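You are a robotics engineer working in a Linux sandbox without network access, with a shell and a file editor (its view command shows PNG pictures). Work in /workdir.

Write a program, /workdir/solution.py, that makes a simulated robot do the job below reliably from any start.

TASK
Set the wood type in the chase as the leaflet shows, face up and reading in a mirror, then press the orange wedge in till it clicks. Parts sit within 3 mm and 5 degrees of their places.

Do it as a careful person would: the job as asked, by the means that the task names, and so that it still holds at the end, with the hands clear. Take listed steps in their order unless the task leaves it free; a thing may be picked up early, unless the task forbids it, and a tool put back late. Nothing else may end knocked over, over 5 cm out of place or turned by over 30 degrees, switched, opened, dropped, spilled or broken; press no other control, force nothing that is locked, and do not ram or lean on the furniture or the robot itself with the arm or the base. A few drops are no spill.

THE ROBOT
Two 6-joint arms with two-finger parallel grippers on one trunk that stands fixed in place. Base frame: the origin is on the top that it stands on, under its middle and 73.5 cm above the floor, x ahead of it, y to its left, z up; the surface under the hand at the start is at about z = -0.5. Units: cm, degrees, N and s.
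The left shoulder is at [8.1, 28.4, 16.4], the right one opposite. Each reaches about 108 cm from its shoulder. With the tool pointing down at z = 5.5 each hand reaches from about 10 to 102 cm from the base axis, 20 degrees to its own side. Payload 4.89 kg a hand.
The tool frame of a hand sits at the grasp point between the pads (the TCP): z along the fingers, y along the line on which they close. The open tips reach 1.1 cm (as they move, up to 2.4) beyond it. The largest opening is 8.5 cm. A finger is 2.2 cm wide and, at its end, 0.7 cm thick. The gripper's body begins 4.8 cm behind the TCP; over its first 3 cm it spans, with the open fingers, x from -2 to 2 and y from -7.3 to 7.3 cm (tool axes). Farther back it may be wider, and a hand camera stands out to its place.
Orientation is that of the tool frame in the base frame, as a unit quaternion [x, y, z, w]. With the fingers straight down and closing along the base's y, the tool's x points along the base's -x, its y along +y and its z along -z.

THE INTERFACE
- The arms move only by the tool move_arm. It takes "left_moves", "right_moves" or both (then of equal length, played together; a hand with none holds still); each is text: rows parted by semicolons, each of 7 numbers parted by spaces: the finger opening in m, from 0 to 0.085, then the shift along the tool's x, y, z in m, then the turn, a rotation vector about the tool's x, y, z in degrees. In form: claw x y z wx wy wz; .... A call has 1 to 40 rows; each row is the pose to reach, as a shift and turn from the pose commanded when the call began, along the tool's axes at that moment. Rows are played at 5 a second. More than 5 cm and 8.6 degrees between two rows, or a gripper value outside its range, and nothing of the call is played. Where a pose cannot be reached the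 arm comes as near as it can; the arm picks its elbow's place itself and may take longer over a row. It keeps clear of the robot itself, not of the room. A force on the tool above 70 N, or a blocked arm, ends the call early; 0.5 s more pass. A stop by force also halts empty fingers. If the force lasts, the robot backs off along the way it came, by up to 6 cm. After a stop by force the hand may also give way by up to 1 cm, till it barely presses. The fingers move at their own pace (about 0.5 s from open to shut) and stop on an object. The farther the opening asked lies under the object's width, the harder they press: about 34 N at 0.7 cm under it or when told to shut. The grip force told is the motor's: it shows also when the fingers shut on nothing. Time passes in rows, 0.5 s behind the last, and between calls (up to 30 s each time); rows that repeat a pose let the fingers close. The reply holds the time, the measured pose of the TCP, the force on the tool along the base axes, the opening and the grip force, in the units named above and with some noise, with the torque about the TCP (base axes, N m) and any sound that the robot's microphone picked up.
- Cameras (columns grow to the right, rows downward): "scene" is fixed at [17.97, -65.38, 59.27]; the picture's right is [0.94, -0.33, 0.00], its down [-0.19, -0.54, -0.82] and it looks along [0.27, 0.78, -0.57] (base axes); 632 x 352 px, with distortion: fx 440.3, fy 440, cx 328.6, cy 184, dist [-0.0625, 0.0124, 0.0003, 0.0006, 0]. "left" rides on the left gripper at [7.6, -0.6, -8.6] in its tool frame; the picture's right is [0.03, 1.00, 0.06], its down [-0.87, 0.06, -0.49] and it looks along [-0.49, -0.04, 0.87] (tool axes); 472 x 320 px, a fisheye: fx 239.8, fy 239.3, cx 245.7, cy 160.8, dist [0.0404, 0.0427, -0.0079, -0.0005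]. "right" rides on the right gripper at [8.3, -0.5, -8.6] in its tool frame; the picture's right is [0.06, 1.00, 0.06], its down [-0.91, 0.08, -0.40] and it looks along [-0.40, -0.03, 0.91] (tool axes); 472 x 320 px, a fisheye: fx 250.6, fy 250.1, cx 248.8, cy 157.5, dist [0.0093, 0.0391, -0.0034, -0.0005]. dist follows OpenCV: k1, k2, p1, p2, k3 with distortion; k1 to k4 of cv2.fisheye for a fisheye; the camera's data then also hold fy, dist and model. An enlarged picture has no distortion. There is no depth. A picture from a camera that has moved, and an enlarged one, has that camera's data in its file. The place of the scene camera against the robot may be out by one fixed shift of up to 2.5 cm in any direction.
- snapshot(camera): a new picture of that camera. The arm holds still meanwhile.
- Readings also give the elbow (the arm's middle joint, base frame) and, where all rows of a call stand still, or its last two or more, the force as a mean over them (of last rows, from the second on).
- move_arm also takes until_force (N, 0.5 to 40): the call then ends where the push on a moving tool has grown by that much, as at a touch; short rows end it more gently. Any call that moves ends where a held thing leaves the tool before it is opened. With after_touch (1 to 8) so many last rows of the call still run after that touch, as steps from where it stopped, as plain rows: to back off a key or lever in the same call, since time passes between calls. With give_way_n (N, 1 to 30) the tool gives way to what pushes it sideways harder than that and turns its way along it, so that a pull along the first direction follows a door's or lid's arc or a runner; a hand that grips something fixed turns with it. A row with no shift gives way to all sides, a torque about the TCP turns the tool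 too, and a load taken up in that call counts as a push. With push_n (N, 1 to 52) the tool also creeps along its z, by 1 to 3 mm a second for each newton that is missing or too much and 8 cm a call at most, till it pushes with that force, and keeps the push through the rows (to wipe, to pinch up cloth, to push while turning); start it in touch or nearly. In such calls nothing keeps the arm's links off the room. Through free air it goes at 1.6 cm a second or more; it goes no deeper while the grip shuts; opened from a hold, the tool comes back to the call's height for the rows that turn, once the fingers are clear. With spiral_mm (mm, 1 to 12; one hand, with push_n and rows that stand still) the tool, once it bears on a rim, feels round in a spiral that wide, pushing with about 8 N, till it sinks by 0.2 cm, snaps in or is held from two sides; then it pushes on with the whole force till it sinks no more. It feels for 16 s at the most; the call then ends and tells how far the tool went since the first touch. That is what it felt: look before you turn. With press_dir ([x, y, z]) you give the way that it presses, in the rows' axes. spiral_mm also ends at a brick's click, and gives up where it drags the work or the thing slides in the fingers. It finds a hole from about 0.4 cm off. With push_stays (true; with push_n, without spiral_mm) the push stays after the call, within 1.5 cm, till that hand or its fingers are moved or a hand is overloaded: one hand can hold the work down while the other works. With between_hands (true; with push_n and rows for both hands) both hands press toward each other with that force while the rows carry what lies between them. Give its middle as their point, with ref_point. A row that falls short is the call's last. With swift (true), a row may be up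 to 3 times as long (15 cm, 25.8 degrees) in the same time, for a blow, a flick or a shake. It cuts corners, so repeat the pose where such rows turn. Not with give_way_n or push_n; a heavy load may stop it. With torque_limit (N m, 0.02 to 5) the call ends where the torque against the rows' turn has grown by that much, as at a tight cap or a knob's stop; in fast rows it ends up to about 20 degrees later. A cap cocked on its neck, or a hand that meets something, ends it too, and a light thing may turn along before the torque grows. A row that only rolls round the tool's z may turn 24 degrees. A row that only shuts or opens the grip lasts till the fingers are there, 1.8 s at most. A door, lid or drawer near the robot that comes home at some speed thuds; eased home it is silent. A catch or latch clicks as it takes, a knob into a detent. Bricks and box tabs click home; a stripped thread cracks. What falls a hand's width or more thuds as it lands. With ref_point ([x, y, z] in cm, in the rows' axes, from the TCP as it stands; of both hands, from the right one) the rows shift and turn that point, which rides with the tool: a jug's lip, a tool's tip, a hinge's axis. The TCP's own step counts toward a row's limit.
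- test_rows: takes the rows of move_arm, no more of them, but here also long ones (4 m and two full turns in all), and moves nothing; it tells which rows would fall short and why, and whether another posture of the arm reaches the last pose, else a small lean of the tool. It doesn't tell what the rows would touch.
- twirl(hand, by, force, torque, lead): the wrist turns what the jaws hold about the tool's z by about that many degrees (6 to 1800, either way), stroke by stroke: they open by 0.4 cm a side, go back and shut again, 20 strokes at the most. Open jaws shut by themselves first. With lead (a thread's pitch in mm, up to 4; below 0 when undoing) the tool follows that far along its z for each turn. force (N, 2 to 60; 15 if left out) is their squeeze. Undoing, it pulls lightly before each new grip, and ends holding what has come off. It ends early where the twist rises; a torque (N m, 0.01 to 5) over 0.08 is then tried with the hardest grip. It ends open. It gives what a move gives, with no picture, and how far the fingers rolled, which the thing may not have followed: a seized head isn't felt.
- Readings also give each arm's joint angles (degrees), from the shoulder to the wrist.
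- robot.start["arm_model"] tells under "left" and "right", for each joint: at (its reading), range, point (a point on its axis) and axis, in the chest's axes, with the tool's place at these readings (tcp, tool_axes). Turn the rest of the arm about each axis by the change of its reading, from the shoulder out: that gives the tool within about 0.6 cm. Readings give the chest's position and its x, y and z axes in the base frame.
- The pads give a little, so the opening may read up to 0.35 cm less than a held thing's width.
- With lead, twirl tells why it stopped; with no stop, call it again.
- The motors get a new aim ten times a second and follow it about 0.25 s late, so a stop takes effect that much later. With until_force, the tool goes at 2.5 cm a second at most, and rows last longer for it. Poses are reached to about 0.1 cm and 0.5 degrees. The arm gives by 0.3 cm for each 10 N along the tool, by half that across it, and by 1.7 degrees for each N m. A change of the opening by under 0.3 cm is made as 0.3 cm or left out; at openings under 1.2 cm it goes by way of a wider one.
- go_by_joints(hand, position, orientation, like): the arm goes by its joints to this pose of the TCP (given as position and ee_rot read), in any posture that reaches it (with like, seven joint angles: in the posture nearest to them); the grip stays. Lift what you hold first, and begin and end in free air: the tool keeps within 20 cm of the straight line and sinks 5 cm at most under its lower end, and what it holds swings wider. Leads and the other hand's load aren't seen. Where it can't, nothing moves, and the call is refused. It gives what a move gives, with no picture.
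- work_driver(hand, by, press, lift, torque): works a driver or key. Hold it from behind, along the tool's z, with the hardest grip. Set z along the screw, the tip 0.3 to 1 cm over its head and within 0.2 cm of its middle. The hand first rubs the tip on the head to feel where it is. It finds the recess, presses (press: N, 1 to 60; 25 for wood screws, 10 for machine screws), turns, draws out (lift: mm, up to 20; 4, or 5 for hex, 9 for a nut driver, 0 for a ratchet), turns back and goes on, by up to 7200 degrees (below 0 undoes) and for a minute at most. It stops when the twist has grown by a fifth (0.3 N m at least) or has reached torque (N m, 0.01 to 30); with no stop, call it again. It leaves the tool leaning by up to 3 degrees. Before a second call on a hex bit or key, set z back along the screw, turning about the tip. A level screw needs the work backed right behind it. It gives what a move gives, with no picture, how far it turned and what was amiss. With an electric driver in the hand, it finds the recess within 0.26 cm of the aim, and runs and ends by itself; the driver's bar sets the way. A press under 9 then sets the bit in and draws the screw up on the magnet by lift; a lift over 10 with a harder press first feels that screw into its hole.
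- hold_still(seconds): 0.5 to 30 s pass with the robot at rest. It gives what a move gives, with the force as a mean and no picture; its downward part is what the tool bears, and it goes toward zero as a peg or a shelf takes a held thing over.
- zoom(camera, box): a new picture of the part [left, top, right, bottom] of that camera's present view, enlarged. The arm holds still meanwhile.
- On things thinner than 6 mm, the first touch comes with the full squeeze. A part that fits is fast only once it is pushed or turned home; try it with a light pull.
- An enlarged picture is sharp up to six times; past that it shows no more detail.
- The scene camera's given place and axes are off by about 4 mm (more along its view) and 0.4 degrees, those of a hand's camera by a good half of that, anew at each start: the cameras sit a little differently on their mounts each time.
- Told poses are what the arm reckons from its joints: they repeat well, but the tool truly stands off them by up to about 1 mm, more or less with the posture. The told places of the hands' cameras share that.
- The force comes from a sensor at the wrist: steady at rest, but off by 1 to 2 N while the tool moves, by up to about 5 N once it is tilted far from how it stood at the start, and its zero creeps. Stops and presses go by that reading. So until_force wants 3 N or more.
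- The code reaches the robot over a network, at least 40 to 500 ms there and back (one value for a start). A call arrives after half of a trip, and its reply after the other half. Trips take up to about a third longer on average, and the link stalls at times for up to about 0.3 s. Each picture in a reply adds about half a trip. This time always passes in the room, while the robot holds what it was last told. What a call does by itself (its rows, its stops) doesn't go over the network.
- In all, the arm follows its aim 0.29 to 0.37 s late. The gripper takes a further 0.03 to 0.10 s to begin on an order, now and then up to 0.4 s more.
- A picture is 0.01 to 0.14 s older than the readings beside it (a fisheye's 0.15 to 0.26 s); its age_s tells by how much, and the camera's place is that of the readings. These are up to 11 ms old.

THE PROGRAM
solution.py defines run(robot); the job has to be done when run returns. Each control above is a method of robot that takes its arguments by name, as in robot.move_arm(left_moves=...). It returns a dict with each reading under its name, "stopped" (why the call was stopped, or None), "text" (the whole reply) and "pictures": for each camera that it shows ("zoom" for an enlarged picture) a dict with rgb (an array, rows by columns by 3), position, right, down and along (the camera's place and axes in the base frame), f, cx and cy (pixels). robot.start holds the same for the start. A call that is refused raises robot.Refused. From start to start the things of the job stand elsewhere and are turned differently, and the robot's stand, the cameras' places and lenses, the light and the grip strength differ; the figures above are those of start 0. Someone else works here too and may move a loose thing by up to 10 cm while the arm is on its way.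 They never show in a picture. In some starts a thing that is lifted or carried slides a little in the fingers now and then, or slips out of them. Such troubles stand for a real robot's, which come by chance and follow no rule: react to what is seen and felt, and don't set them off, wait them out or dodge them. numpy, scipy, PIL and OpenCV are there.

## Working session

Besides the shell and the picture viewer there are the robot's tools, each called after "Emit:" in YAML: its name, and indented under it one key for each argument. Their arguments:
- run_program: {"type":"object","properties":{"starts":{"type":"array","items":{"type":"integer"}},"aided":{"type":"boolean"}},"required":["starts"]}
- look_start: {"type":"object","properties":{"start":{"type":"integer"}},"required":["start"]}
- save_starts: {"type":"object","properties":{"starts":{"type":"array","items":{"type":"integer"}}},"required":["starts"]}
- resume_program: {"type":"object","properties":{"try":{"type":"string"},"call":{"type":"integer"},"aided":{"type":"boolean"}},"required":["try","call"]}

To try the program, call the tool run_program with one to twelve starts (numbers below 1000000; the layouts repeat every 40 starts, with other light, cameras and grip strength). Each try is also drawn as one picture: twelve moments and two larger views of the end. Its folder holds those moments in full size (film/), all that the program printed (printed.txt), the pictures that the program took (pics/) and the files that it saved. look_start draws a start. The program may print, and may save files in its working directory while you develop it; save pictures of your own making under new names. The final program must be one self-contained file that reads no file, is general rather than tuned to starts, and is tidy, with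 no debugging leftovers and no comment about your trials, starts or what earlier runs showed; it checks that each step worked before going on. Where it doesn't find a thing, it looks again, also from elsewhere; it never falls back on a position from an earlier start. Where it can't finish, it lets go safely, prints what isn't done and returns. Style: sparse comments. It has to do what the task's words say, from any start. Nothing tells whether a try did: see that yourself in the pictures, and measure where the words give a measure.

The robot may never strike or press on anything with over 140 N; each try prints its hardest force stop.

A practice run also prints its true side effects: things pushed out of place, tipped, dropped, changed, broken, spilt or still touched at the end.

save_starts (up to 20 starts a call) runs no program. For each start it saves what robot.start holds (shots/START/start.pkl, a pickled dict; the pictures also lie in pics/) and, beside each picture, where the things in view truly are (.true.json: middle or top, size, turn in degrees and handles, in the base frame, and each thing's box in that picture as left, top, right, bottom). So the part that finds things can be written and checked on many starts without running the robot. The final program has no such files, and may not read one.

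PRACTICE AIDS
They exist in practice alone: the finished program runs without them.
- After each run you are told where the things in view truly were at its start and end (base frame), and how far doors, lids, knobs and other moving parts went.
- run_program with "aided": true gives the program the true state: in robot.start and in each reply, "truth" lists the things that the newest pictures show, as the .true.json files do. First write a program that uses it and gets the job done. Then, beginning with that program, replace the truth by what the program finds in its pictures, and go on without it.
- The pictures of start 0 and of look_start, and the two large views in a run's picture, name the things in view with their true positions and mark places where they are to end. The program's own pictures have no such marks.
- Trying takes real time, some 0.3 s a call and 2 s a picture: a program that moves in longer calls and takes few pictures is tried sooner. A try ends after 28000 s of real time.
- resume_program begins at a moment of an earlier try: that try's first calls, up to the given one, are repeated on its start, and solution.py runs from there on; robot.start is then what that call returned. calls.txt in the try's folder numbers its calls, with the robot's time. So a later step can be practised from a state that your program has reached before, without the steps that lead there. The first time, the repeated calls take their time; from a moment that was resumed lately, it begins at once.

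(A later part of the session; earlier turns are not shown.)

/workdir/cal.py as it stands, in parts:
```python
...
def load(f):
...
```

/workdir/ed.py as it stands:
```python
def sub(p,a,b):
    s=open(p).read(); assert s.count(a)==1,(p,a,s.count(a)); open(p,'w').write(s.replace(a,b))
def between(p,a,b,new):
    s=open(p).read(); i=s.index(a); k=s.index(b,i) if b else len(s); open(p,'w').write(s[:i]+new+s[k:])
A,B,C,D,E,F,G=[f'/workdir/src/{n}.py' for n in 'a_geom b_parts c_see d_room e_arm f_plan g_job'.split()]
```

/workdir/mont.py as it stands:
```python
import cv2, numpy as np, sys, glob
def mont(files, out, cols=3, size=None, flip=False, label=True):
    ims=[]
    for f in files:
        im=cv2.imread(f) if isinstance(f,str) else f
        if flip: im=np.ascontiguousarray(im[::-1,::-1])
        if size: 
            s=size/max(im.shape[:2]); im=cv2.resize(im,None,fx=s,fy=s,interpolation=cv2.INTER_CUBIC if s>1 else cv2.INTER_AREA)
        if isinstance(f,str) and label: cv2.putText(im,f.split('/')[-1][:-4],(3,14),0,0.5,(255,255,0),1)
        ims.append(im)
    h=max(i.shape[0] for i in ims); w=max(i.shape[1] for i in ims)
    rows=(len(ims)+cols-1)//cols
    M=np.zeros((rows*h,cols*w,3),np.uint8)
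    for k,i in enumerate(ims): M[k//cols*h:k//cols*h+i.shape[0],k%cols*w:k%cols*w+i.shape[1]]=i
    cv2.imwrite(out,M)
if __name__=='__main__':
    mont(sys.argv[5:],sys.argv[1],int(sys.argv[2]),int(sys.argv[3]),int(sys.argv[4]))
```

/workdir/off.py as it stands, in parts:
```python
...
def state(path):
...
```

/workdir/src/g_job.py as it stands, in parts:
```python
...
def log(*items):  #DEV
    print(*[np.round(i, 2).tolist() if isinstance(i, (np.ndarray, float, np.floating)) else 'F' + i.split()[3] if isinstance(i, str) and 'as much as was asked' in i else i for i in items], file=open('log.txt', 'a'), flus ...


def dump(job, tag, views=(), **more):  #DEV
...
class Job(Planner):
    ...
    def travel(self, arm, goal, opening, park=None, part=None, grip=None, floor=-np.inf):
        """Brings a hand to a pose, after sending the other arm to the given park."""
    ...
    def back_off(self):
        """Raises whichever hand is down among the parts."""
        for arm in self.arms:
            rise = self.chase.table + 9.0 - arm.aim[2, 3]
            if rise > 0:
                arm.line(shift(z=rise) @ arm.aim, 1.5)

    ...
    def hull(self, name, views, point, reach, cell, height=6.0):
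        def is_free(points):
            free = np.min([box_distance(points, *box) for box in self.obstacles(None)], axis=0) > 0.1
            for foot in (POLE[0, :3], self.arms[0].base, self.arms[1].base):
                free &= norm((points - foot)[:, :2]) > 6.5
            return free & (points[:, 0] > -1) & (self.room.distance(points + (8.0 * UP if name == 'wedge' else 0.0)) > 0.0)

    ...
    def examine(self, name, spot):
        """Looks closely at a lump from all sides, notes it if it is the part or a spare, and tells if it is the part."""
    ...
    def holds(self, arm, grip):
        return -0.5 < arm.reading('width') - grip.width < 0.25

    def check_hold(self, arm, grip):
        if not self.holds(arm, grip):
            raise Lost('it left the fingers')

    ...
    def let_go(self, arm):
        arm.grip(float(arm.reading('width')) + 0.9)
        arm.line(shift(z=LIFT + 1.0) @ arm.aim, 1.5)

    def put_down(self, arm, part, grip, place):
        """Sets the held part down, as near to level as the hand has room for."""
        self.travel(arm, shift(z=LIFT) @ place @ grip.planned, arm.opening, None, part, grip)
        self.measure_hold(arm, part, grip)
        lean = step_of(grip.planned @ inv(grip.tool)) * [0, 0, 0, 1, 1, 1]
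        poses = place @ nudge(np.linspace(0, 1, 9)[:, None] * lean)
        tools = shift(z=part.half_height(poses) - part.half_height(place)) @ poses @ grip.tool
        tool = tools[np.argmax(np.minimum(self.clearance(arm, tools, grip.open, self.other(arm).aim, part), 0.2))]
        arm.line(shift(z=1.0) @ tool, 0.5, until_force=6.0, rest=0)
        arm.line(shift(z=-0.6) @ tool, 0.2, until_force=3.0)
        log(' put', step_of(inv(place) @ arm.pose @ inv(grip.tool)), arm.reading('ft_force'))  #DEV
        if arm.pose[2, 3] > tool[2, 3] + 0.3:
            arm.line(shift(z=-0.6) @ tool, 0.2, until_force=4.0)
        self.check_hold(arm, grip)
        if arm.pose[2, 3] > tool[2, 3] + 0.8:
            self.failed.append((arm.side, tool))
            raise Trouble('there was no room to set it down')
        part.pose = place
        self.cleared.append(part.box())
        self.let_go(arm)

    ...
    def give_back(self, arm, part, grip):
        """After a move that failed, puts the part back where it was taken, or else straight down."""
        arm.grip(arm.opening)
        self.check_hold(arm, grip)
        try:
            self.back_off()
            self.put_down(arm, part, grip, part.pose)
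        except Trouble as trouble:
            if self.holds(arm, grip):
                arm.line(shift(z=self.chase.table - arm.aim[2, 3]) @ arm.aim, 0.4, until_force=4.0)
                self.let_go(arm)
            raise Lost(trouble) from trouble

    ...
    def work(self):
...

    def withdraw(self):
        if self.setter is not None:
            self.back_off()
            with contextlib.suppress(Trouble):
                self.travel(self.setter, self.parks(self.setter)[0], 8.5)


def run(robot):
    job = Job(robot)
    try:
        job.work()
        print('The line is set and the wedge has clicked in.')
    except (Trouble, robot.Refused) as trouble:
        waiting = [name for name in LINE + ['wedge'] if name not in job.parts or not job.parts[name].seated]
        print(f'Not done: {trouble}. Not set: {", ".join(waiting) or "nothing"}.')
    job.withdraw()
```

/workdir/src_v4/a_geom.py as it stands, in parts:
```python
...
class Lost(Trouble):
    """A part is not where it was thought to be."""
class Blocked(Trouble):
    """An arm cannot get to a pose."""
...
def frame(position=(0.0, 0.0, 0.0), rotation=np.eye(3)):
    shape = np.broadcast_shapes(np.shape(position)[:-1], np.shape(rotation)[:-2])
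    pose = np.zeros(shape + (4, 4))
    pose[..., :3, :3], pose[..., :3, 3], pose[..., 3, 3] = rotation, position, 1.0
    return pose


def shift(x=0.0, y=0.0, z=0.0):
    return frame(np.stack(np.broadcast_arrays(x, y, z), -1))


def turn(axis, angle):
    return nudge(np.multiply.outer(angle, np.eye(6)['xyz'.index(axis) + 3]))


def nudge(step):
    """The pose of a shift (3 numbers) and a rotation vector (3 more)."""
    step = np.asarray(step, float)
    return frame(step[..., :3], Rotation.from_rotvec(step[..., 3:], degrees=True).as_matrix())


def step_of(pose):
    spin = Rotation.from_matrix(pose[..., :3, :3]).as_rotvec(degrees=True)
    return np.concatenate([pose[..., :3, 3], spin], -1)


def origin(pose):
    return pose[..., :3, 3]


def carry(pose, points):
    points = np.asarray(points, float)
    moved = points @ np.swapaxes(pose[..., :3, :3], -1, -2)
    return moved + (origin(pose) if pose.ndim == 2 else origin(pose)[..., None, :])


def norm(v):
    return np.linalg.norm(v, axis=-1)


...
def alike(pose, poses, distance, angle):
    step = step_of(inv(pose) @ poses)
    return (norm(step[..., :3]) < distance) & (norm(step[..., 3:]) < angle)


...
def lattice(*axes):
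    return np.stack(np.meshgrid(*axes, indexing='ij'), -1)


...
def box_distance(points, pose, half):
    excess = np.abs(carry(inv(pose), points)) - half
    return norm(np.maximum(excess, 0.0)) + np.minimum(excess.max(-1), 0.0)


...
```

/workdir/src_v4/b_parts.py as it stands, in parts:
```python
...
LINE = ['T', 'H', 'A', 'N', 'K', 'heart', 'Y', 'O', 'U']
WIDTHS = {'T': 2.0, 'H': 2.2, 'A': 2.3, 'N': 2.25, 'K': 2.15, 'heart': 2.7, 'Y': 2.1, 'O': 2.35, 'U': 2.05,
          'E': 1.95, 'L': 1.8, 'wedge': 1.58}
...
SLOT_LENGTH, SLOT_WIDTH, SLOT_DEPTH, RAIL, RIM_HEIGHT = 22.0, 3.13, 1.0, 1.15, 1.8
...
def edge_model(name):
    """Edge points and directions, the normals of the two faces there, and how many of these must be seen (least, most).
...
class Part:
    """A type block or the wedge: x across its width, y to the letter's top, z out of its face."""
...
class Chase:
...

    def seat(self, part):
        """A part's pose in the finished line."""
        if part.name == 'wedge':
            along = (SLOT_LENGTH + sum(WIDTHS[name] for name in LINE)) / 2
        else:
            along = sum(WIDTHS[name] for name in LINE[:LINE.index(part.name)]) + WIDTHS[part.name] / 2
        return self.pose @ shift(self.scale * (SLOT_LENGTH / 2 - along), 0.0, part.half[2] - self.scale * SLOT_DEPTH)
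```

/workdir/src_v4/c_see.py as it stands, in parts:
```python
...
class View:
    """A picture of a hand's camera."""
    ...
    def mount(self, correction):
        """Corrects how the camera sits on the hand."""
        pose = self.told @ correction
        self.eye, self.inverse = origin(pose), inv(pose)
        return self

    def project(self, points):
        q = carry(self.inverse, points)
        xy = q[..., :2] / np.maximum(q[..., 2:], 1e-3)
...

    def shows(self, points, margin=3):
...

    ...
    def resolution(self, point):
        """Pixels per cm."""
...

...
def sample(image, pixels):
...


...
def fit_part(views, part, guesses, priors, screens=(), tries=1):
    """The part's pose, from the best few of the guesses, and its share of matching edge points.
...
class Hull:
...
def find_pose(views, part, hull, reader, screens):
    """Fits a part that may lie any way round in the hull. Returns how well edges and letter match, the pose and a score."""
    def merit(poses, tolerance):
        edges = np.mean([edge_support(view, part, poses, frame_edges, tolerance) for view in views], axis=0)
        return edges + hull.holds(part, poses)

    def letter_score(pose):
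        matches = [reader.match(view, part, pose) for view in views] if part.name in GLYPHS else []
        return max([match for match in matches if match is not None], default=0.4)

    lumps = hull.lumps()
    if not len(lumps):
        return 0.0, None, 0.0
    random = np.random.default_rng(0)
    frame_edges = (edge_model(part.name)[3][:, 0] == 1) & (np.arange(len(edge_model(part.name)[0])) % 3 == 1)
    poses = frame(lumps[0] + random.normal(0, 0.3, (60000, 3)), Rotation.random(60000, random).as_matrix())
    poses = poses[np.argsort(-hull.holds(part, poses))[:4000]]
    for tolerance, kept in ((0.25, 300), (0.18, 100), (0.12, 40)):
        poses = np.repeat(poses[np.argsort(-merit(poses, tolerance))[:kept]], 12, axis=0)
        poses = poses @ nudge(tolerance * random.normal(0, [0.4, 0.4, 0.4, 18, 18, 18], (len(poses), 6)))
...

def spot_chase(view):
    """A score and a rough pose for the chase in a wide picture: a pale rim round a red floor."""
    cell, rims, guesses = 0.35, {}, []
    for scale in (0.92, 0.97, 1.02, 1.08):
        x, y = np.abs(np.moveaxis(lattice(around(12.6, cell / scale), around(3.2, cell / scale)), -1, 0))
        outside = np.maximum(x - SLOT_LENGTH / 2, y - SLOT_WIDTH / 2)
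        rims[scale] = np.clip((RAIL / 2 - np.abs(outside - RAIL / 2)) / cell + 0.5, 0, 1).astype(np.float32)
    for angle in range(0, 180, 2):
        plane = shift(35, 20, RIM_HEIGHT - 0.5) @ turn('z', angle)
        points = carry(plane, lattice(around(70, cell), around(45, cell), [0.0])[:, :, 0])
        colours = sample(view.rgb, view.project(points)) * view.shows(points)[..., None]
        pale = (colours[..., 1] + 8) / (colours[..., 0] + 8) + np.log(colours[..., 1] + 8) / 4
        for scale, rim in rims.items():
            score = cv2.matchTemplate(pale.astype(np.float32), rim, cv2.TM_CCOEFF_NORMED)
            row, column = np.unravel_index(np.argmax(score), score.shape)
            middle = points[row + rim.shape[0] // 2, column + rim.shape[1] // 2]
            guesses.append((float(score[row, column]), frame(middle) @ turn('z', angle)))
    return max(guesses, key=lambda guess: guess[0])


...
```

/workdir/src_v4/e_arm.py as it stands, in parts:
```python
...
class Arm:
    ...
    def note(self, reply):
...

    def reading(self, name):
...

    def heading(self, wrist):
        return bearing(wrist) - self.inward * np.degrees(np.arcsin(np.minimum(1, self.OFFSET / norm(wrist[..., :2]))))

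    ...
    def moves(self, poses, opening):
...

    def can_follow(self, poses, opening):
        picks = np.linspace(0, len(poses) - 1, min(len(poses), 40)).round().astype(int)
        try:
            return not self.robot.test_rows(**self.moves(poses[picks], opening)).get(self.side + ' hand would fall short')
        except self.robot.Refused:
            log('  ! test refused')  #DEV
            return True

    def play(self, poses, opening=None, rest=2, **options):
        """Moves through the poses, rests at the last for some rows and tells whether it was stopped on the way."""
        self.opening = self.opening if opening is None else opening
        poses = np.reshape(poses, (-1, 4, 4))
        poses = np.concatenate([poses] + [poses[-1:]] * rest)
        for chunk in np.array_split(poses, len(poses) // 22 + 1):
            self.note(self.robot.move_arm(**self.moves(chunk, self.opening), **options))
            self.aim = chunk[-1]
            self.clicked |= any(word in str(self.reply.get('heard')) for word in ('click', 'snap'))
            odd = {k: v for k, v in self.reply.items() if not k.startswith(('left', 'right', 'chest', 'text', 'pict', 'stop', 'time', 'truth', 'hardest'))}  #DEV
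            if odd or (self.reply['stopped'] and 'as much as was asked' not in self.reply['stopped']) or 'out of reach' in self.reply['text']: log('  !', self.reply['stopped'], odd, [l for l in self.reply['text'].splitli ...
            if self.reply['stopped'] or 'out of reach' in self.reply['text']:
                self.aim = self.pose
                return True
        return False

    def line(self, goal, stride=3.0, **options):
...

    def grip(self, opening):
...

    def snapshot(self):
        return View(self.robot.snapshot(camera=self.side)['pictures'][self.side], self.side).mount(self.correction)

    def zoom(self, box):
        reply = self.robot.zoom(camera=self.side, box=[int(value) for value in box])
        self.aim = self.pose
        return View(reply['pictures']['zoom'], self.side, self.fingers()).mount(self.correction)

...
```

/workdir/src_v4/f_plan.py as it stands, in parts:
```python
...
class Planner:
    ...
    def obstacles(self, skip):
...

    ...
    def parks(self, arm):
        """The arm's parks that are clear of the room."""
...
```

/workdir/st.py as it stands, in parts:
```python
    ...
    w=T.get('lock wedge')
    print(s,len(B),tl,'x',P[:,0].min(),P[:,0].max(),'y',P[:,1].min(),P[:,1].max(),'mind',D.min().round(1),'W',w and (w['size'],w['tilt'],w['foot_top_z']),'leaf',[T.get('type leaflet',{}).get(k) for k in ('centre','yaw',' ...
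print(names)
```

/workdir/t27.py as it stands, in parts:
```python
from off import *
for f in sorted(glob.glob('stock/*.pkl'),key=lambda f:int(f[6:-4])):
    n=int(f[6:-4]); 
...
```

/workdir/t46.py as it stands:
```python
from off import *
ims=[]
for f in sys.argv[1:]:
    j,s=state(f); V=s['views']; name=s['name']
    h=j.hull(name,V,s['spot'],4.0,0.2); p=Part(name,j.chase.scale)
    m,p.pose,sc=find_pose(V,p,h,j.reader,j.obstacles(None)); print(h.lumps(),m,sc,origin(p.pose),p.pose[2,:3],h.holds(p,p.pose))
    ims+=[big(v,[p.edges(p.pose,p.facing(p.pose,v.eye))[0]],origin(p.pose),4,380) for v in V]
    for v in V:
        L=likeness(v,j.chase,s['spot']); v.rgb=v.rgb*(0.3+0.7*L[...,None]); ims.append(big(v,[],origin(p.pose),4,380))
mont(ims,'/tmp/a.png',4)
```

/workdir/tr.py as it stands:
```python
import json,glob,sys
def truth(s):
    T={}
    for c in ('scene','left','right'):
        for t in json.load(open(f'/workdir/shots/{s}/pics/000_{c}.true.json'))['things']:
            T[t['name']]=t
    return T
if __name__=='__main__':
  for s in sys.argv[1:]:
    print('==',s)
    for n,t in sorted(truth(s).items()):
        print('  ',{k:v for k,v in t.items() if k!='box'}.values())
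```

View /tmp/a.png

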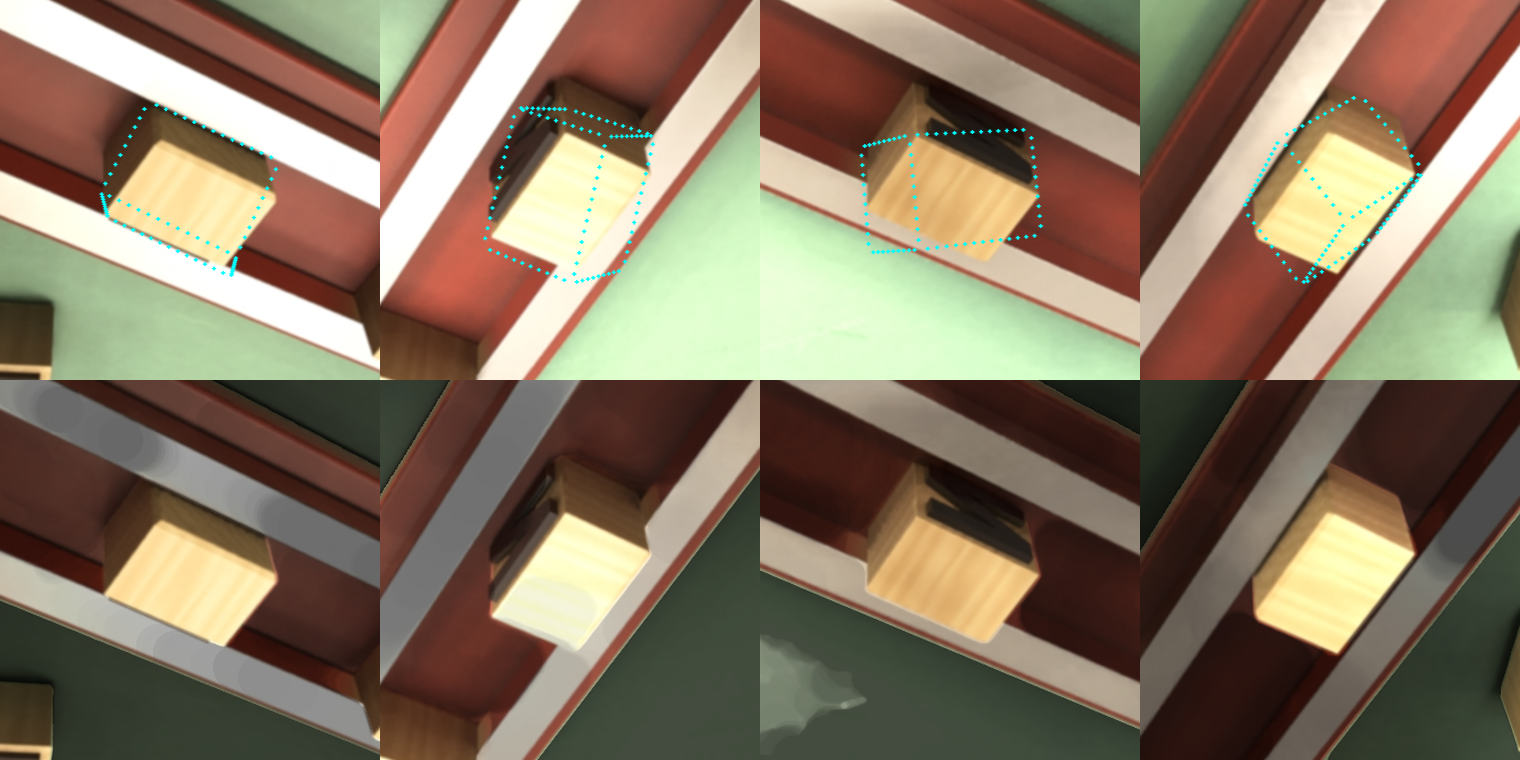

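```bash
cd /workdir && cat > t47.py <<'E'
from off import *
out={}
for f in sorted(glob.glob('exam/*examine.pkl'))[int(sys.argv[2])::2]:
    if ('027_start26' in f and int(f.split('_')[2])>32) or ('025_start31' in f and 8<int(f.split('_')[2])<22): continue
    j,s=state(f); V=s['views']; name=s['name']
    if name=='wedge' and '027' not in f: continue
    h=j.hull(name,V,s['spot'],4.0,0.2); p=Part(name,j.chase.scale)
    m,p.pose,sc=find_pose(V,p,h,j.reader,j.obstacles(None)); out[f]=(name,m,sc,p.pose)
pickle.dump(out,open(f'/tmp/{sys.argv[1]}{sys.argv[2]}.pkl','wb'))
E
export OMP_NUM_THREADS=1 OPENBLAS_NUM_THREADS=1; time (python t47.py old 0 & python t47.py old 1; wait)
python - <<'E'
from ed import *
sub(B,"    def seat(self, part):",'''    def in_slot(self, points):
        return box_distance(points, self.pose, self.scale * np.array([SLOT_LENGTH / 2, SLOT_WIDTH / 2, SLOT_DEPTH])) < 0

    def seat(self, part):''')
sub(G,"""            free = np.min([box_distance(points, *box) for box in self.obstacles(None)], axis=0) > 0.1
""","""            outside = np.array([box_distance(points, *box) > 0.1 for box in self.obstacles(None)])
            free = (outside[:3].all(0) | self.chase.in_slot(points)) & outside[3:].all(0)
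""")
E
time (python t47.py new 0 & python t47.py new 1; wait)
cat > t48.py <<'E'
from off import *
L=lambda t:{**pickle.load(open(f'/tmp/{t}0.pkl','rb')),**pickle.load(open(f'/tmp/{t}1.pkl','rb'))}
a,b=L(sys.argv[1]),L(sys.argv[2]); print(len(a),sum(x[2]>.55 for x in a.values()),sum(x[2]>.55 for x in b.values()))
for f in sorted(a):
    x,y=a[f],b[f]
    if max(x[2],y[2])>0.45 and (min(x[2],y[2])<0.6 or not alike(x[3],y[3],0.15,3)): print(f[5:-12],x[0],'%.2f %.2f -> %.2f %.2f'%(x[1],x[2],y[1],y[2]),step_of(inv(x[3])@y[3]) if min(x[2],y[2]) else '')
E
python t48.py old new
```

```text
61 37 38
027_start26_11 A 1.25 0.82 -> 1.33 0.93 [   0.     -0.      0.01   -0.13    0.24 -179.99]
027_start26_17 N 0.75 0.35 -> 1.34 0.83 [  -0.42   -0.28    0.36   36.5  -134.4     4.15]
027_start26_21 N 0.76 0.36 -> 1.31 0.81 [-0.42 -0.4   0.75 -0.8  55.51 -0.64]
027_start35_07 H 1.71 0.82 -> 1.73 0.84 [  -0.     -0.     -0.     -0.11   -0.03 -180.  ]
027_start35_31 U 1.76 0.87 -> 0.87 0.47 [   0.45   -0.12   -0.46  113.63 -113.67   23.68]
027_start37_06 H 1.20 0.80 -> 1.19 0.79 [ -0.    -0.     0.    -0.48  -0.14 179.91]
real	1m48.683s
user	3m27.380s
sys	0m3.208s

real	1m52.388s
user	3m34.358s
sys	0m2.899s
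```

```bash
cd /workdir && python t46.py exam/027_start35_31_examine.pkl
```

```text
[[28.46 17.    1.55]
 [29.26 15.2   3.95]] 0.8689922480620156 0.4689922480620155 [29.11 17.62  1.99] [ 0.71 -0.   -0.7 ] 0.8322750385612306
```

View /tmp/a.png

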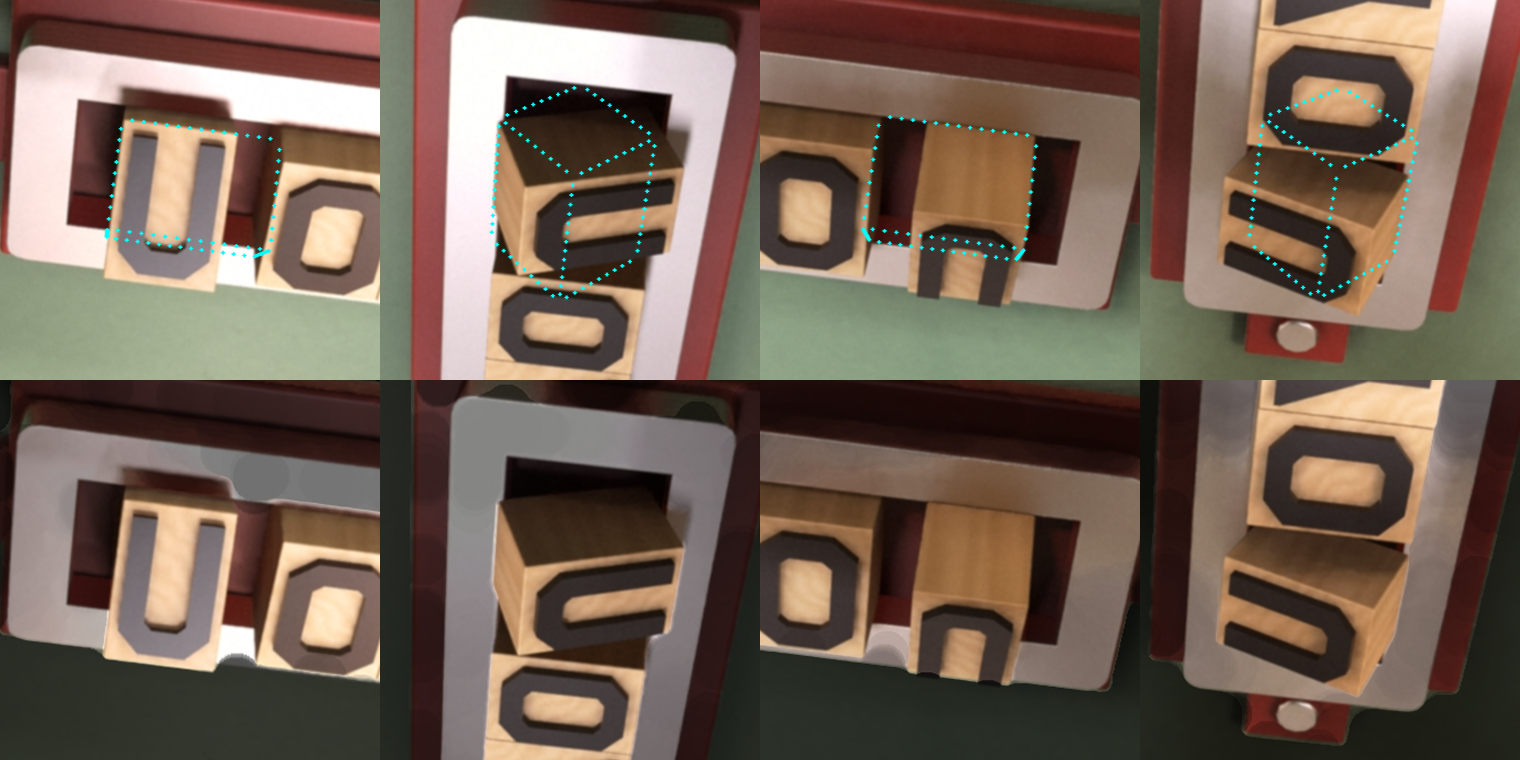

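```bash
cd /workdir && python - <<'E'
from ed import *
between(C,"    lumps = hull.lumps()\n    if not len(lumps):","def spot_chase(",'''    def fits_near(middle, spread):
        poses = frame(middle + random.normal(0, spread, (60000, 3)), Rotation.random(60000, random).as_matrix())
        poses = poses[np.argsort(-hull.holds(part, poses))[:4000]]
        for tolerance, kept in ((0.25, 300), (0.18, 100), (0.12, 40)):
            poses = np.repeat(poses[np.argsort(-merit(poses, tolerance))[:kept]], 12, axis=0)
            poses = poses @ nudge(tolerance * random.normal(0, [0.4, 0.4, 0.4, 18, 18, 18], (len(poses), 6)))
        poses = poses[np.argsort(-merit(poses, 0.1))]
        for _ in range(3):
            for guess in poses[0] @ same_box if len(poses) else []:
                pose, support = fit_part(views, part, guess[None], [0.2] * 3 + [5] * 3, screens)
                yield support + letter_score(pose), pose, support * min(1.0, 0.4 + hull.holds(part, pose))
            poses = poses[np.abs(poses[:, :3, :3].swapaxes(1, 2) @ poses[:1, :3, :3]).max(1).min(1) < 0.98]

    lumps = hull.lumps()
    if not len(lumps):
        return 0.0, None, 0.0
    random = np.random.default_rng(0)
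    frame_edges = (edge_model(part.name)[3][:, 0] == 1) & (np.arange(len(edge_model(part.name)[0])) % 3 == 1)
    quarter_turns = Rotation.create_group('O').as_matrix()
    same_box = frame(rotation=quarter_turns[np.abs(np.abs(quarter_turns) @ part.half - part.half).max(1) < 0.2])
    best = max(fits_near(lumps[0], 0.3), key=lambda entry: entry[0])
    for spread in (0.3, 0.5):
        if 0.28 < best[2] < 0.7:
            best = max(best, *fits_near(origin(best[1]), spread), key=lambda entry: entry[0])
    return best


''')
E
export OMP_NUM_THREADS=1 OPENBLAS_NUM_THREADS=1; time (python t47.py new 0 & python t47.py new 1; wait); python t48.py old new
```

```text
61 37 39
027_start26_11 A 1.25 0.82 -> 1.33 0.93 [   0.     -0.      0.01   -0.13    0.24 -179.99]
027_start26_17 N 0.75 0.35 -> 1.34 0.83 [  -0.42   -0.28    0.36   36.5  -134.4     4.15]
027_start26_21 N 0.76 0.36 -> 1.31 0.81 [-0.42 -0.4   0.75 -0.8  55.51 -0.64]
027_start35_07 H 1.71 0.82 -> 1.73 0.84 [  -0.     -0.     -0.     -0.11   -0.03 -180.  ]
027_start37_06 H 1.20 0.80 -> 1.19 0.79 [ -0.    -0.     0.    -0.48  -0.14 179.91]
real	2m6.767s
user	3m52.601s
sys	0m3.328s
```

```bash
cd /workdir && for d in runs/02[456]*; do echo ${d##*start} $(grep -h calibrated $d/log.txt | grep -o "[0-9]\.[0-9]\{4\}") $(grep -h FINAL $d/log.txt | cut -c9-); done; python - <<'E'
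import json,glob
f=glob.glob('/workdir/shots/0/pics/*true.json')+glob.glob('/workdir/shots/0/*true.json')
d=json.load(open(f[0])); print(f[0]); print(str(d)[:900])
E
ls runs/026_start35 runs/026_start35/film | tr '\n' ' '
```

```text
11 0.9799
18 1.0028 [-0.02, -0.02, -0.03, -0.05, -0.07, -0.09, -0.09, -0.1, -0.14, -0.12]
20 0.9362 [-0.03, -0.03, -0.03, -0.06, -0.07, -0.09, -0.06, -0.08, -0.12, -0.1]
21 1.0238 [-0.03, -0.04, -0.05, -0.06, -0.08, -0.1, -0.09, -0.12, -0.15, -0.13]
22 1.0637 [-0.05, -0.08, -0.06, -0.1, -0.12, -0.13, -0.12, -0.13, -0.21, -0.17]
23 1.0165 [-0.02, -0.01, -0.02, -0.05, -0.06, -0.07, -0.08, -0.08, -0.14, -0.13]
24 1.0079 [-0.01, -0.0, -0.03, -0.05, -0.07, -0.07, -0.06, -0.1, -0.12, -0.11]
5 1.0450 [-0.02, -0.02, -0.02, -0.05, -0.08, -0.1, -0.07, -0.11, -0.15, -0.13]
11 0.9787 [-0.03, -0.05, -0.06, -0.08, -0.11, -0.09, -0.11, -0.08, -0.14, -0.13]
25 1.0247 [-0.05, -0.05, -0.06, -0.08, -0.09, -0.08, -0.09, -0.1, -0.13, -0.12]
26 0.9722 [-0.05, -0.06, -0.06, -0.08, -0.11, -0.1, -0.08, -0.1, -0.18, -0.13]
27 0.9623 [0.01, -0.01, -0.02, -0.04, -0.05, -0.05, -0.07, -0.07, -0.11, -0.11]
28 1.0068 [-0.03, -0.03, -0.05, -0.08, -0.09, -0.09, -0.06, -0.12, -0.15, -0.12]
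29 0.9831 [-0.02, -0.04, -0.05, -0.08, -0.09, -0.1, -0.07, -0.09, -0.16, -0.14]
30 0.9464 [-0.02, -0.03, -0.04, -0.08, -0.06, -0.07, -0.11, -0.06, -0.13, -0.12]
31 1.0193 [-0.05, -0.05, -0.07, -0.1, -0.1, -0.11, -0.08, -0.08, -0.15, -0.14]
32 1.0271 [0.0, -0.0, -0.01, -0.07, -0.05, -0.07, -0.05, -0.04, -0.11, -0.09]
33 0.9584 [-0.05, -0.05, -0.06, -0.06, -0.08, -0.09, -0.1, -0.11, -0.13, -0.13]
34 0.9258 [-0.05, -0.06, -0.07, -0.08, -0.09, -0.08, -0.1, -0.09, -0.13, -0.13]
35 1.0657 [-0.05, -0.06, -0.08, -0.09, -0.11, -0.1, -0.09, -0.12, -0.2, -0.15]
36 0.9747 [0.0, -0.0, -0.02, -0.04, -0.06, -0.07, -0.09, -0.1, -0.14, -0.13]
37 1.0135
38 1.0472 [-0.06, -0.06, -0.07, -0.08, -0.1, -0.13, -0.12, -0.12, -0.18, -0.16]
39 0.9238 [-0.06, -0.06, -0.07, -0.08, -0.09, -0.08, -0.1, -0.11, -0.16, -0.14]
/workdir/shots/0/pics/000_scene.true.json
{'time_s': 0.0, 'things': [{'name': 'letter t type block', 'centre': [18.0, 9.9, 0.7], 'size': [2.0, 3.0, 2.3], 'yaw': 50.0, 'tilt': 0, 'foot_top_z': [-0.5, 1.8], 'box': [208, 207, 227, 223]}, {'name': 'letter h type block', 'centre': [20.0, 1.0, 0.7], 'size': [2.2, 3.0, 2.3], 'yaw': -100.0, 'tilt': 0, 'foot_top_z': [-0.5, 1.8], 'box': [224, 232, 242, 248]}, {'name': 'letter a type block', 'centre': [30.5, 28.2, 0.7], 'size': [2.3, 3.0, 2.3], 'yaw': -50.0, 'tilt': 0, 'foot_top_z': [-0.5, 1.8], 'box': [251, 154, 266, 169]}, {'name': 'letter n type block', 'centre': [34.4, -16.6, 0.7], 'size': [2.3, 3.0, 2.3], 'yaw': 19.0, 'tilt': 0, 'foot_top_z': [-0.5, 1.8], 'box': [321, 274, 342, 297]}, {'name': 'letter k type block', 'centre': [36.4, -5.6, 0.7], 'size': [2.2, 3.0, 2.3], 'yaw': 14.0, 'tilt': 0, 'foot_top_z': [-0.5, 1.8], 'box': [314, 233, 331, 253]}, {'name': 'heart type block', 'centre
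runs/026_start35: 01_stock.pkl 02_examine.pkl 03_hold.pkl calls.txt film film.png log.txt pics printed.txt solution.py  runs/026_start35/film: 00_0s.png 01_29s.png 02_62s.png 03_89s.png 04_125s.png 05_161s.png 06_205s.png 07_258s.png 08_323s.png 09_404s.png 10_499s.png 11_604s.png 
```

View /workdir/runs/026_start35/film.png

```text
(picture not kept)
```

```bash
cd /workdir && python - <<'E'
from ed import *
sub(B,"{'T': 2.0, 'H': 2.2, 'A': 2.3, 'N': 2.25, 'K': 2.15, 'heart': 2.7, 'Y': 2.1, 'O': 2.35, 'U': 2.05,","{'T': 2.02, 'H': 2.21, 'A': 2.32, 'N': 2.27, 'K': 2.16, 'heart': 2.7, 'Y': 2.1, 'O': 2.38, 'U': 2.07,")
sub(E,'''    def can_follow(self, poses, opening):''','''    def call(self, control, **arguments):
        try:
            return control(**arguments)
        except self.robot.Refused as refusal:
            log('  ! refused', refusal)  #DEV
            raise Blocked(f'the robot refused: {refusal}') from refusal

    def can_follow(self, poses, opening):''')
sub(E,"self.note(self.robot.move_arm(**self.moves(chunk, self.opening), **options))","self.note(self.call(self.robot.move_arm, **self.moves(chunk, self.opening), **options))")
sub(E,"""        return View(self.robot.snapshot(camera=self.side)['pictures'][self.side], self.side).mount(self.correction)
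""","""        reply = self.call(self.robot.snapshot, camera=self.side)
        return View(reply['pictures'][self.side], self.side).mount(self.correction)
""")
sub(E,"reply = self.robot.zoom(camera=self.side,","reply = self.call(self.robot.zoom, camera=self.side,")
sub(E,'''    def heading(self, wrist):''','''    def is_loaded(self):
        return self.reading('width') > self.opening + 0.4

    def heading(self, wrist):''')
sub(G,'''            if self.holds(arm, grip):
                arm.line(shift(z=self.chase.table - arm.aim[2, 3]) @ arm.aim, 0.4, until_force=4.0)
                self.let_go(arm)
            raise Lost(trouble) from trouble''','''            self.unload(arm)
            raise Lost(trouble) from trouble''')
sub(G,'''    def put_down(self, arm, part, grip, place):''','''    def unload(self, arm):
        """Lowers whatever is still in the fingers till it rests, and lets go of it."""
        if arm.is_loaded():
            arm.line(shift(z=self.chase.table - arm.aim[2, 3]) @ arm.aim, 0.4, until_force=4.0)
            self.let_go(arm)

    def put_down(self, arm, part, grip, place):''')
sub(G,'''        arm.grip(arm.opening)
        self.check_hold(arm, grip)
        try:
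            self.back_off()
''','''        arm.grip(arm.opening)
        try:
            self.check_hold(arm, grip)
            self.back_off()
''')
between(G,"    def withdraw(self):",None,'''    def withdraw(self):
        if self.setter is not None:
            with contextlib.suppress(Trouble):
                for arm in self.arms:
                    self.unload(arm)
                self.back_off()
                self.travel(self.setter, self.parks(self.setter)[0], 8.5)


def run(robot):
    job = Job(robot)
    try:
        job.work()
        print('The line is set and the wedge has clicked in.')
    except Exception as trouble:
        import traceback; log(traceback.format_exc())  #DEV
        waiting = [name for name in LINE + ['wedge'] if name not in job.parts or not job.parts[name].seated]
        print(f'Not done: {trouble}. Not set: {", ".join(waiting) or "nothing"}.')
    job.withdraw()
''')
E
cat > t49.py <<'E'
from off import *
ims=[]
for f in sorted(glob.glob('stock/*.pkl'),key=lambda f:int(f[6:-4])):
    n=int(f[6:-4]); t=truth(n%40).get('type leaflet')
    if not t: continue
    j,s=state(f); P=frame(t['centre'])@turn('z',t['yaw'])
    g=lattice(np.arange(1,-14,-0.1),np.arange(-17,17,0.1)); u,w=g[...,1],g[...,0]
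    pts=carry(P,np.stack([u,-7.0+w*0.55,w],-1))
    V=[v for v in s['views'] if v.fisheye is not None]; v=max(V,key=lambda v:v.shows(pts).mean()*v.resolution(pts[75,170])-0.004*norm(v.project(pts[75,170])-v.centre))
    im=np.ascontiguousarray(sample(v.rgb,v.project(pts)).astype(np.uint8)[...,::-1]); cv2.putText(im,str(n),(2,14),0,0.5,(255,0,0)); ims.append(im)
mont(ims,'/tmp/a.png',5); print(len(ims))
E
python t49.py
```

```text
33
```

View /tmp/a.png

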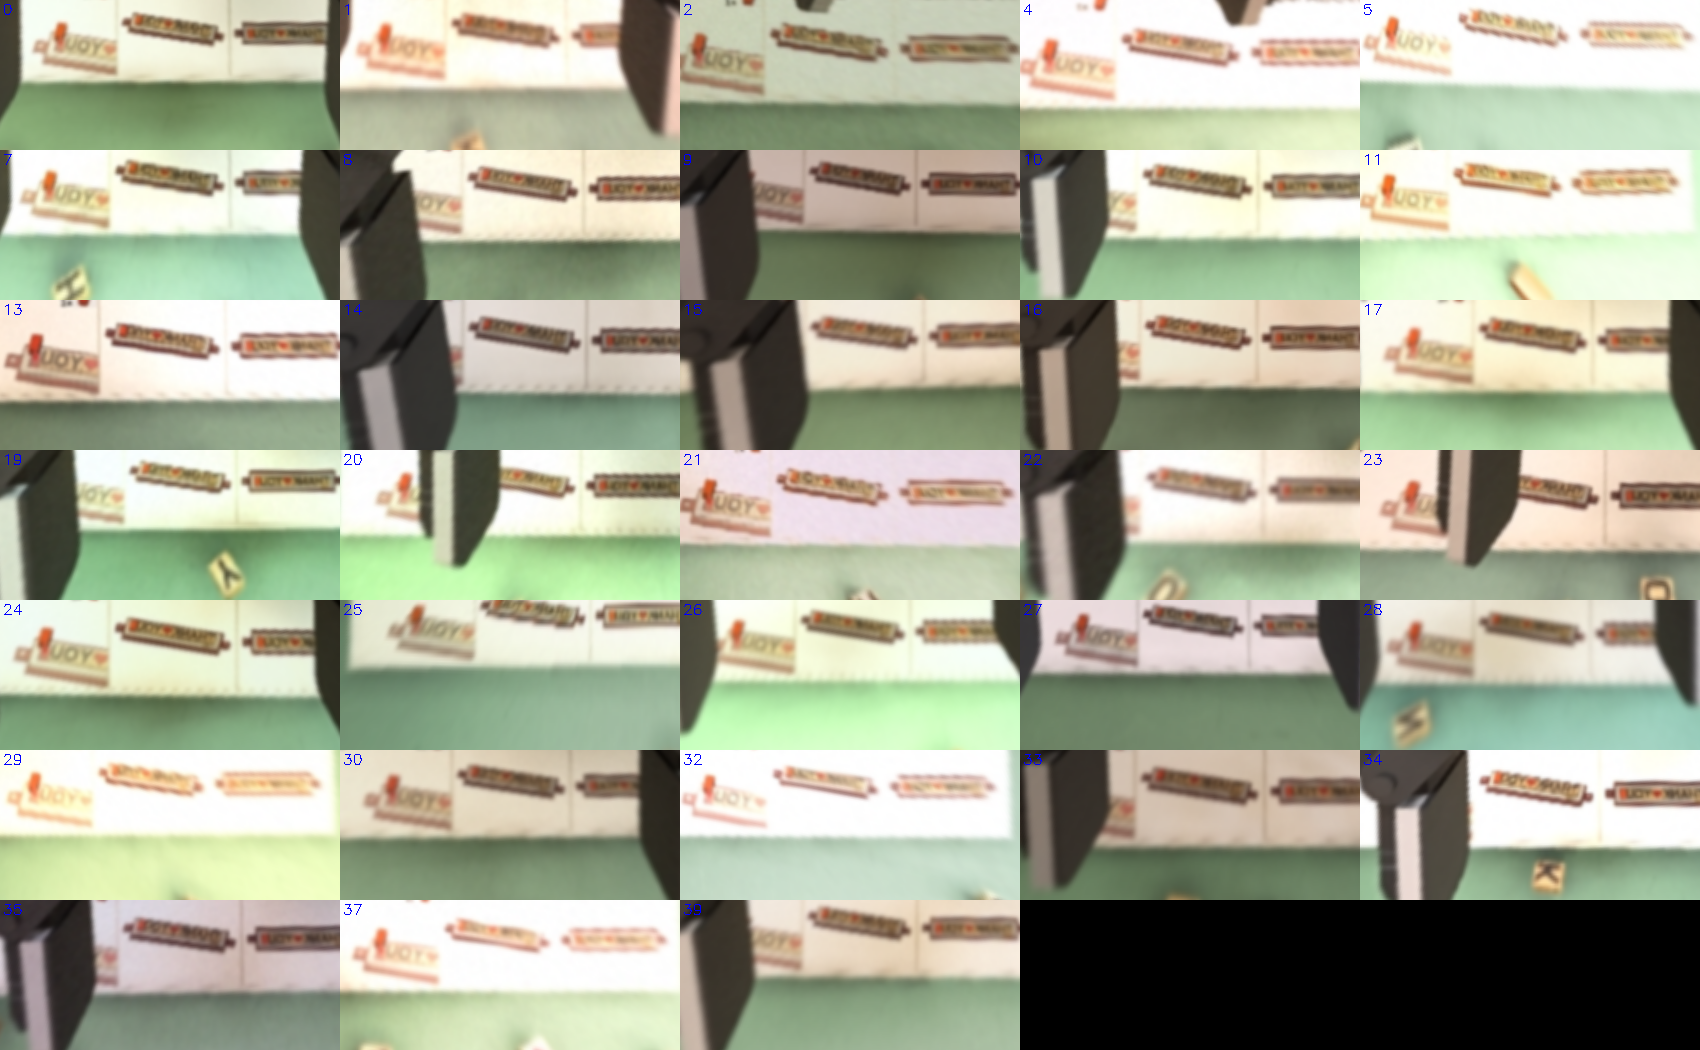

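```bash
cd /workdir && cat > x3.py <<'E'


_play, _pick = Arm.play, Job.pick
_state = {'left': None, 'done': {}, 'rng': None}
def pick(self, arm, part, grip):
    _state['left'] = None
    _pick(self, arm, part, grip)
    _state['rng'] = rng = _state['rng'] or np.random.default_rng(int(abs(self.chase.pose[0, 3]) * 1000))
    if _state['done'].get(part.name, 0) < 1:
        _state['left'], _state['name'] = int(rng.integers(2, 42)), part.name
def play(self, poses, opening=None, rest=2, **options):
    poses = np.reshape(poses, (-1, 4, 4))
    if _state['left'] is not None and self.is_loaded() and (opening is None or opening == self.opening):
        if _state['left'] < len(poses):
            _play(self, poses[:_state['left'] + 1], opening, 0, **options)
            shut = self.opening; _state['left'] = None
            _play(self, self.aim, float(self.reading('width')) + 0.5, 2); _play(self, self.aim, shut, 2)
            _state['done'][_state['name']] = 1; log('DROPPED', _state['name'])
            return True
        _state['left'] -= len(poses)
    return _play(self, poses, opening, rest, **options)
Arm.play, Job.pick = play, pick
E
./build.sh src/f_plan.py src/g_job.py x3.py
```

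```text
1789 solution.py
```

Emit:
run_program:
  starts: [25,38,29,3]

```text
start 25: the program ran to its end; ended at 1950 s after 893 calls; force stops 0; side effects: none; picture: runs/028_start25/film.png
truly, at the start (base frame, cm): letter t type block middle [13.2, -19.0, 0.3], turned 80.0 degrees; letter h type block middle [20.6, 21.5, 0.3], turned 84.0 degrees; letter a type block middle [13.1, 2.7, 0.3], turned -26.0 degrees; letter n type block middle [16.2, -12.8, 0.3], turned 108.0 degrees; letter k type block middle [16.3, -2.0, 0.3], turned -133.0 degrees; heart type block middle [13.9, 29.2, 0.3], turned 151.0 degrees; letter y type block middle [11.9, 7.9, 0.3], turned 32.0 degrees; letter o type block middle [11.5, -4.9, 0.3], turned -138.0 degrees; letter u type block middle [10.1, 14.9, 0.3], turned -89.0 degrees; lock wedge middle [29.2, -4.9, -0.1], turned -11.0 degrees; type leaflet middle [46.0, 10.9, 12.6], turned -92.0 degrees; letter l type block middle [34.3, -27.3, 0.2], turned -78.0 degrees; letter e type block middle [26.2, 26.9, 0.6], turned -141.0 degrees; yellow ribbon spool middle [38.9, -41.2, 2.8], turned -112.0 degrees; blue ribbon spool middle [36.9, -46.1, 2.7], turned -112.0 degrees
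truly, at the end (base frame, cm): letter t type block middle [22.3, -7.1, 1.1], turned -87.0 degrees; letter h type block middle [22.2, -4.9, 1.1], turned 93.0 degrees; letter a type block middle [22.1, -2.6, 1.1], turned -87.0 degrees; letter n type block middle [22.0, -0.2, 1.1], turned 93.0 degrees; letter k type block middle [21.9, 2.0, 1.1], turned -87.0 degrees; heart type block middle [21.8, 4.5, 1.1], turned -87.0 degrees; letter y type block middle [21.7, 7.0, 1.1], turned -87.0 degrees; letter o type block middle [21.6, 9.3, 1.1], turned -87.0 degrees; letter u type block middle [21.5, 11.5, 1.1], turned -88.0 degrees; lock wedge middle [21.4, 13.6, 1.1], turned -87.0 degrees
The line is set and the wedge has clicked in.

start 38: the program ran to its end; ended at 2613 s after 1242 calls; force stops 0; side effects: none; picture: runs/028_start38/film.png
truly, at the start (base frame, cm): letter t type block middle [50.7, 52.0, 0.3], turned -100.0 degrees; letter h type block middle [48.7, 62.2, 0.3], turned -137.0 degrees; letter a type block middle [17.1, 36.2, 0.3], turned 9.0 degrees; letter n type block middle [44.2, 44.3, 0.3], turned 28.0 degrees; letter k type block middle [41.4, 13.5, 0.3], turned 88.0 degrees; heart type block middle [35.6, 71.9, 0.3], turned -2.0 degrees; letter y type block middle [34.7, 58.0, 0.3], turned -38.0 degrees; letter o type block middle [22.4, 41.5, 0.3], turned 160.0 degrees; letter u type block middle [47.2, 34.1, 0.3], turned -158.0 degrees; lock wedge middle [41.8, 29.6, -0.1], turned -12.0 degrees; yellow ribbon spool middle [43.0, 5.3, 2.7], turned 74.0 degrees; blue ribbon spool middle [41.3, -0.4, 2.5], turned -106.0 degrees; red ribbon spool middle [39.6, -6.5, 2.8], turned 74.0 degrees; spool rest middle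 [41.2, -0.8, 0.0], turned -106.0 degrees; dispenser cheek middle [29.6, 2.5, 2.8], turned -34.0 degrees; letter l type block middle [36.3, 11.2, 0.1], turned -103.0 degrees
truly, at the end (base frame, cm): letter t type block middle [33.5, 32.1, 1.1], turned -103.0 degrees; letter h type block middle [34.1, 34.2, 1.1], turned -103.0 degrees; letter a type block middle [34.6, 36.5, 1.1], turned -103.0 degrees; letter n type block middle [35.2, 38.8, 1.1], turned 77.0 degrees; letter k type block middle [35.7, 41.1, 1.1], turned -103.0 degrees; heart type block middle [36.3, 44.2, 1.1], turned -103.0 degrees; letter y type block middle [34.7, 58.0, 0.3], turned -38.0 degrees; letter o type block middle [22.4, 41.5, 0.3], turned 160.0 degrees; letter u type block middle [47.2, 34.1, 0.3], turned -158.0 degrees; lock wedge middle [41.8, 29.6, -0.1], turned -12.0 degrees
truly, parts that move: desk lamp switch slides from 0 (shut) to 2 (open) mm: -0 at the start, -0 to -0 on the way, -0 at the end; top right supply chest drawer slides from 0 (shut) to 343 (open) mm: 0 at the start, 0 to 0 on the way, 0 at the end
Not done: the heart block was not found. Not set: heart, Y, O, U, wedge.

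start 29: the program ran to its end; ended at 1216 s after 679 calls; force stops 0; side effects: none; picture: runs/028_start29/film.png
truly, at the start (base frame, cm): letter t type block middle [27.3, 25.6, 1.1], turned -71.0 degrees; letter h type block middle [39.3, 14.3, 1.1], turned -12.0 degrees; letter a type block middle [16.2, 31.2, 1.1], turned 156.0 degrees; letter n type block middle [14.0, 25.1, 1.1], turned -68.0 degrees; letter k type block middle [30.4, 9.7, 1.1], turned 95.0 degrees; heart type block middle [31.6, 22.8, 1.1], turned 12.0 degrees; letter y type block middle [11.9, 17.2, 1.1], turned -174.0 degrees; letter o type block middle [32.4, 42.2, 1.1], turned 61.0 degrees; letter u type block middle [29.3, -17.1, 1.1], turned -140.0 degrees; lock wedge middle [39.2, 4.1, 0.8], turned -21.0 degrees; type leaflet middle [54.8, 19.8, 13.1], turned -76.0 degrees; letter l type block middle [36.7, -17.4, 1.1], turned -57.0 degrees; letter e type block middle [25.4, 37.6, 1.5], turned -25.0 degrees; yellow ribbon spool middle [43.1, -25.9, 3.6], turned 106.0 degrees
truly, at the end (base frame, cm): letter t type block middle [25.8, 2.8, 1.9], turned -76.0 degrees; letter h type block middle [25.3, 4.8, 1.9], turned -76.0 degrees; letter a type block middle [24.7, 6.9, 1.9], turned -76.0 degrees; letter n type block middle [24.2, 9.1, 1.9], turned -76.0 degrees; letter k type block middle [23.7, 11.2, 1.9], turned -76.0 degrees; heart type block middle [23.1, 13.5, 1.9], turned -76.0 degrees; letter y type block middle [22.5, 15.9, 1.9], turned -76.0 degrees; letter o type block middle [21.9, 18.0, 1.9], turned 104.0 degrees; letter u type block middle [21.4, 20.1, 1.9], turned -76.0 degrees; lock wedge middle [21.0, 22.0, 1.9], turned 104.0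 degrees
The line is set and the wedge has clicked in.

start 3: the program ran to its end; ended at 1701 s after 927 calls; force stops 0; side effects: none; picture: runs/028_start3/film.png
truly, at the start (base frame, cm): letter t type block middle [21.1, -16.9, 0.6], turned 141.0 degrees; letter h type block middle [35.9, 11.4, 0.6], turned 135.0 degrees; letter a type block middle [29.4, -4.4, 0.6], turned 16.0 degrees; letter n type block middle [10.3, -10.6, 0.6], turned -163.0 degrees; letter k type block middle [10.5, 19.5, 0.6], turned -121.0 degrees; letter y type block middle [29.7, 8.5, 0.6], turned -78.0 degrees; letter o type block middle [26.4, -12.3, 0.6], turned -158.0 degrees; letter u type block middle [29.9, 31.2, 0.6], turned -86.0 degrees; lock wedge middle [15.1, -2.1, 0.3], turned 94.0 degrees; type leaflet middle [52.3, 5.3, 12.2], turned -81.0 degrees; letter e type block middle [25.5, 36.2, 0.7], turned -69.0 degrees; letter l type block middle [36.1, -23.4, 0.4], turned -63.0 degrees
truly, at the end (base frame, cm): letter t type block middle [21.9, -4.8, 1.4], turned -80.0 degrees; letter h type block middle [21.6, -2.7, 1.4], turned -80.0 degrees; letter a type block middle [21.2, -0.5, 1.4], turned -80.0 degrees; letter n type block middle [20.8, 1.7, 1.4], turned -80.0 degrees; letter k type block middle [20.4, 3.9, 1.4], turned -80.0 degrees; heart type block middle [20.0, 6.2, 1.4], turned -80.0 degrees; letter y type block middle [19.5, 8.6, 1.4], turned -80.0 degrees; letter o type block middle [19.2, 10.8, 1.4], turned 100.0 degrees; letter u type block middle [18.8, 13.0, 1.4], turned -80.0 degrees; lock wedge middle [18.5, 14.9, 1.4], turned -80.0 degrees
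The line is set and the wedge has clicked in.
```

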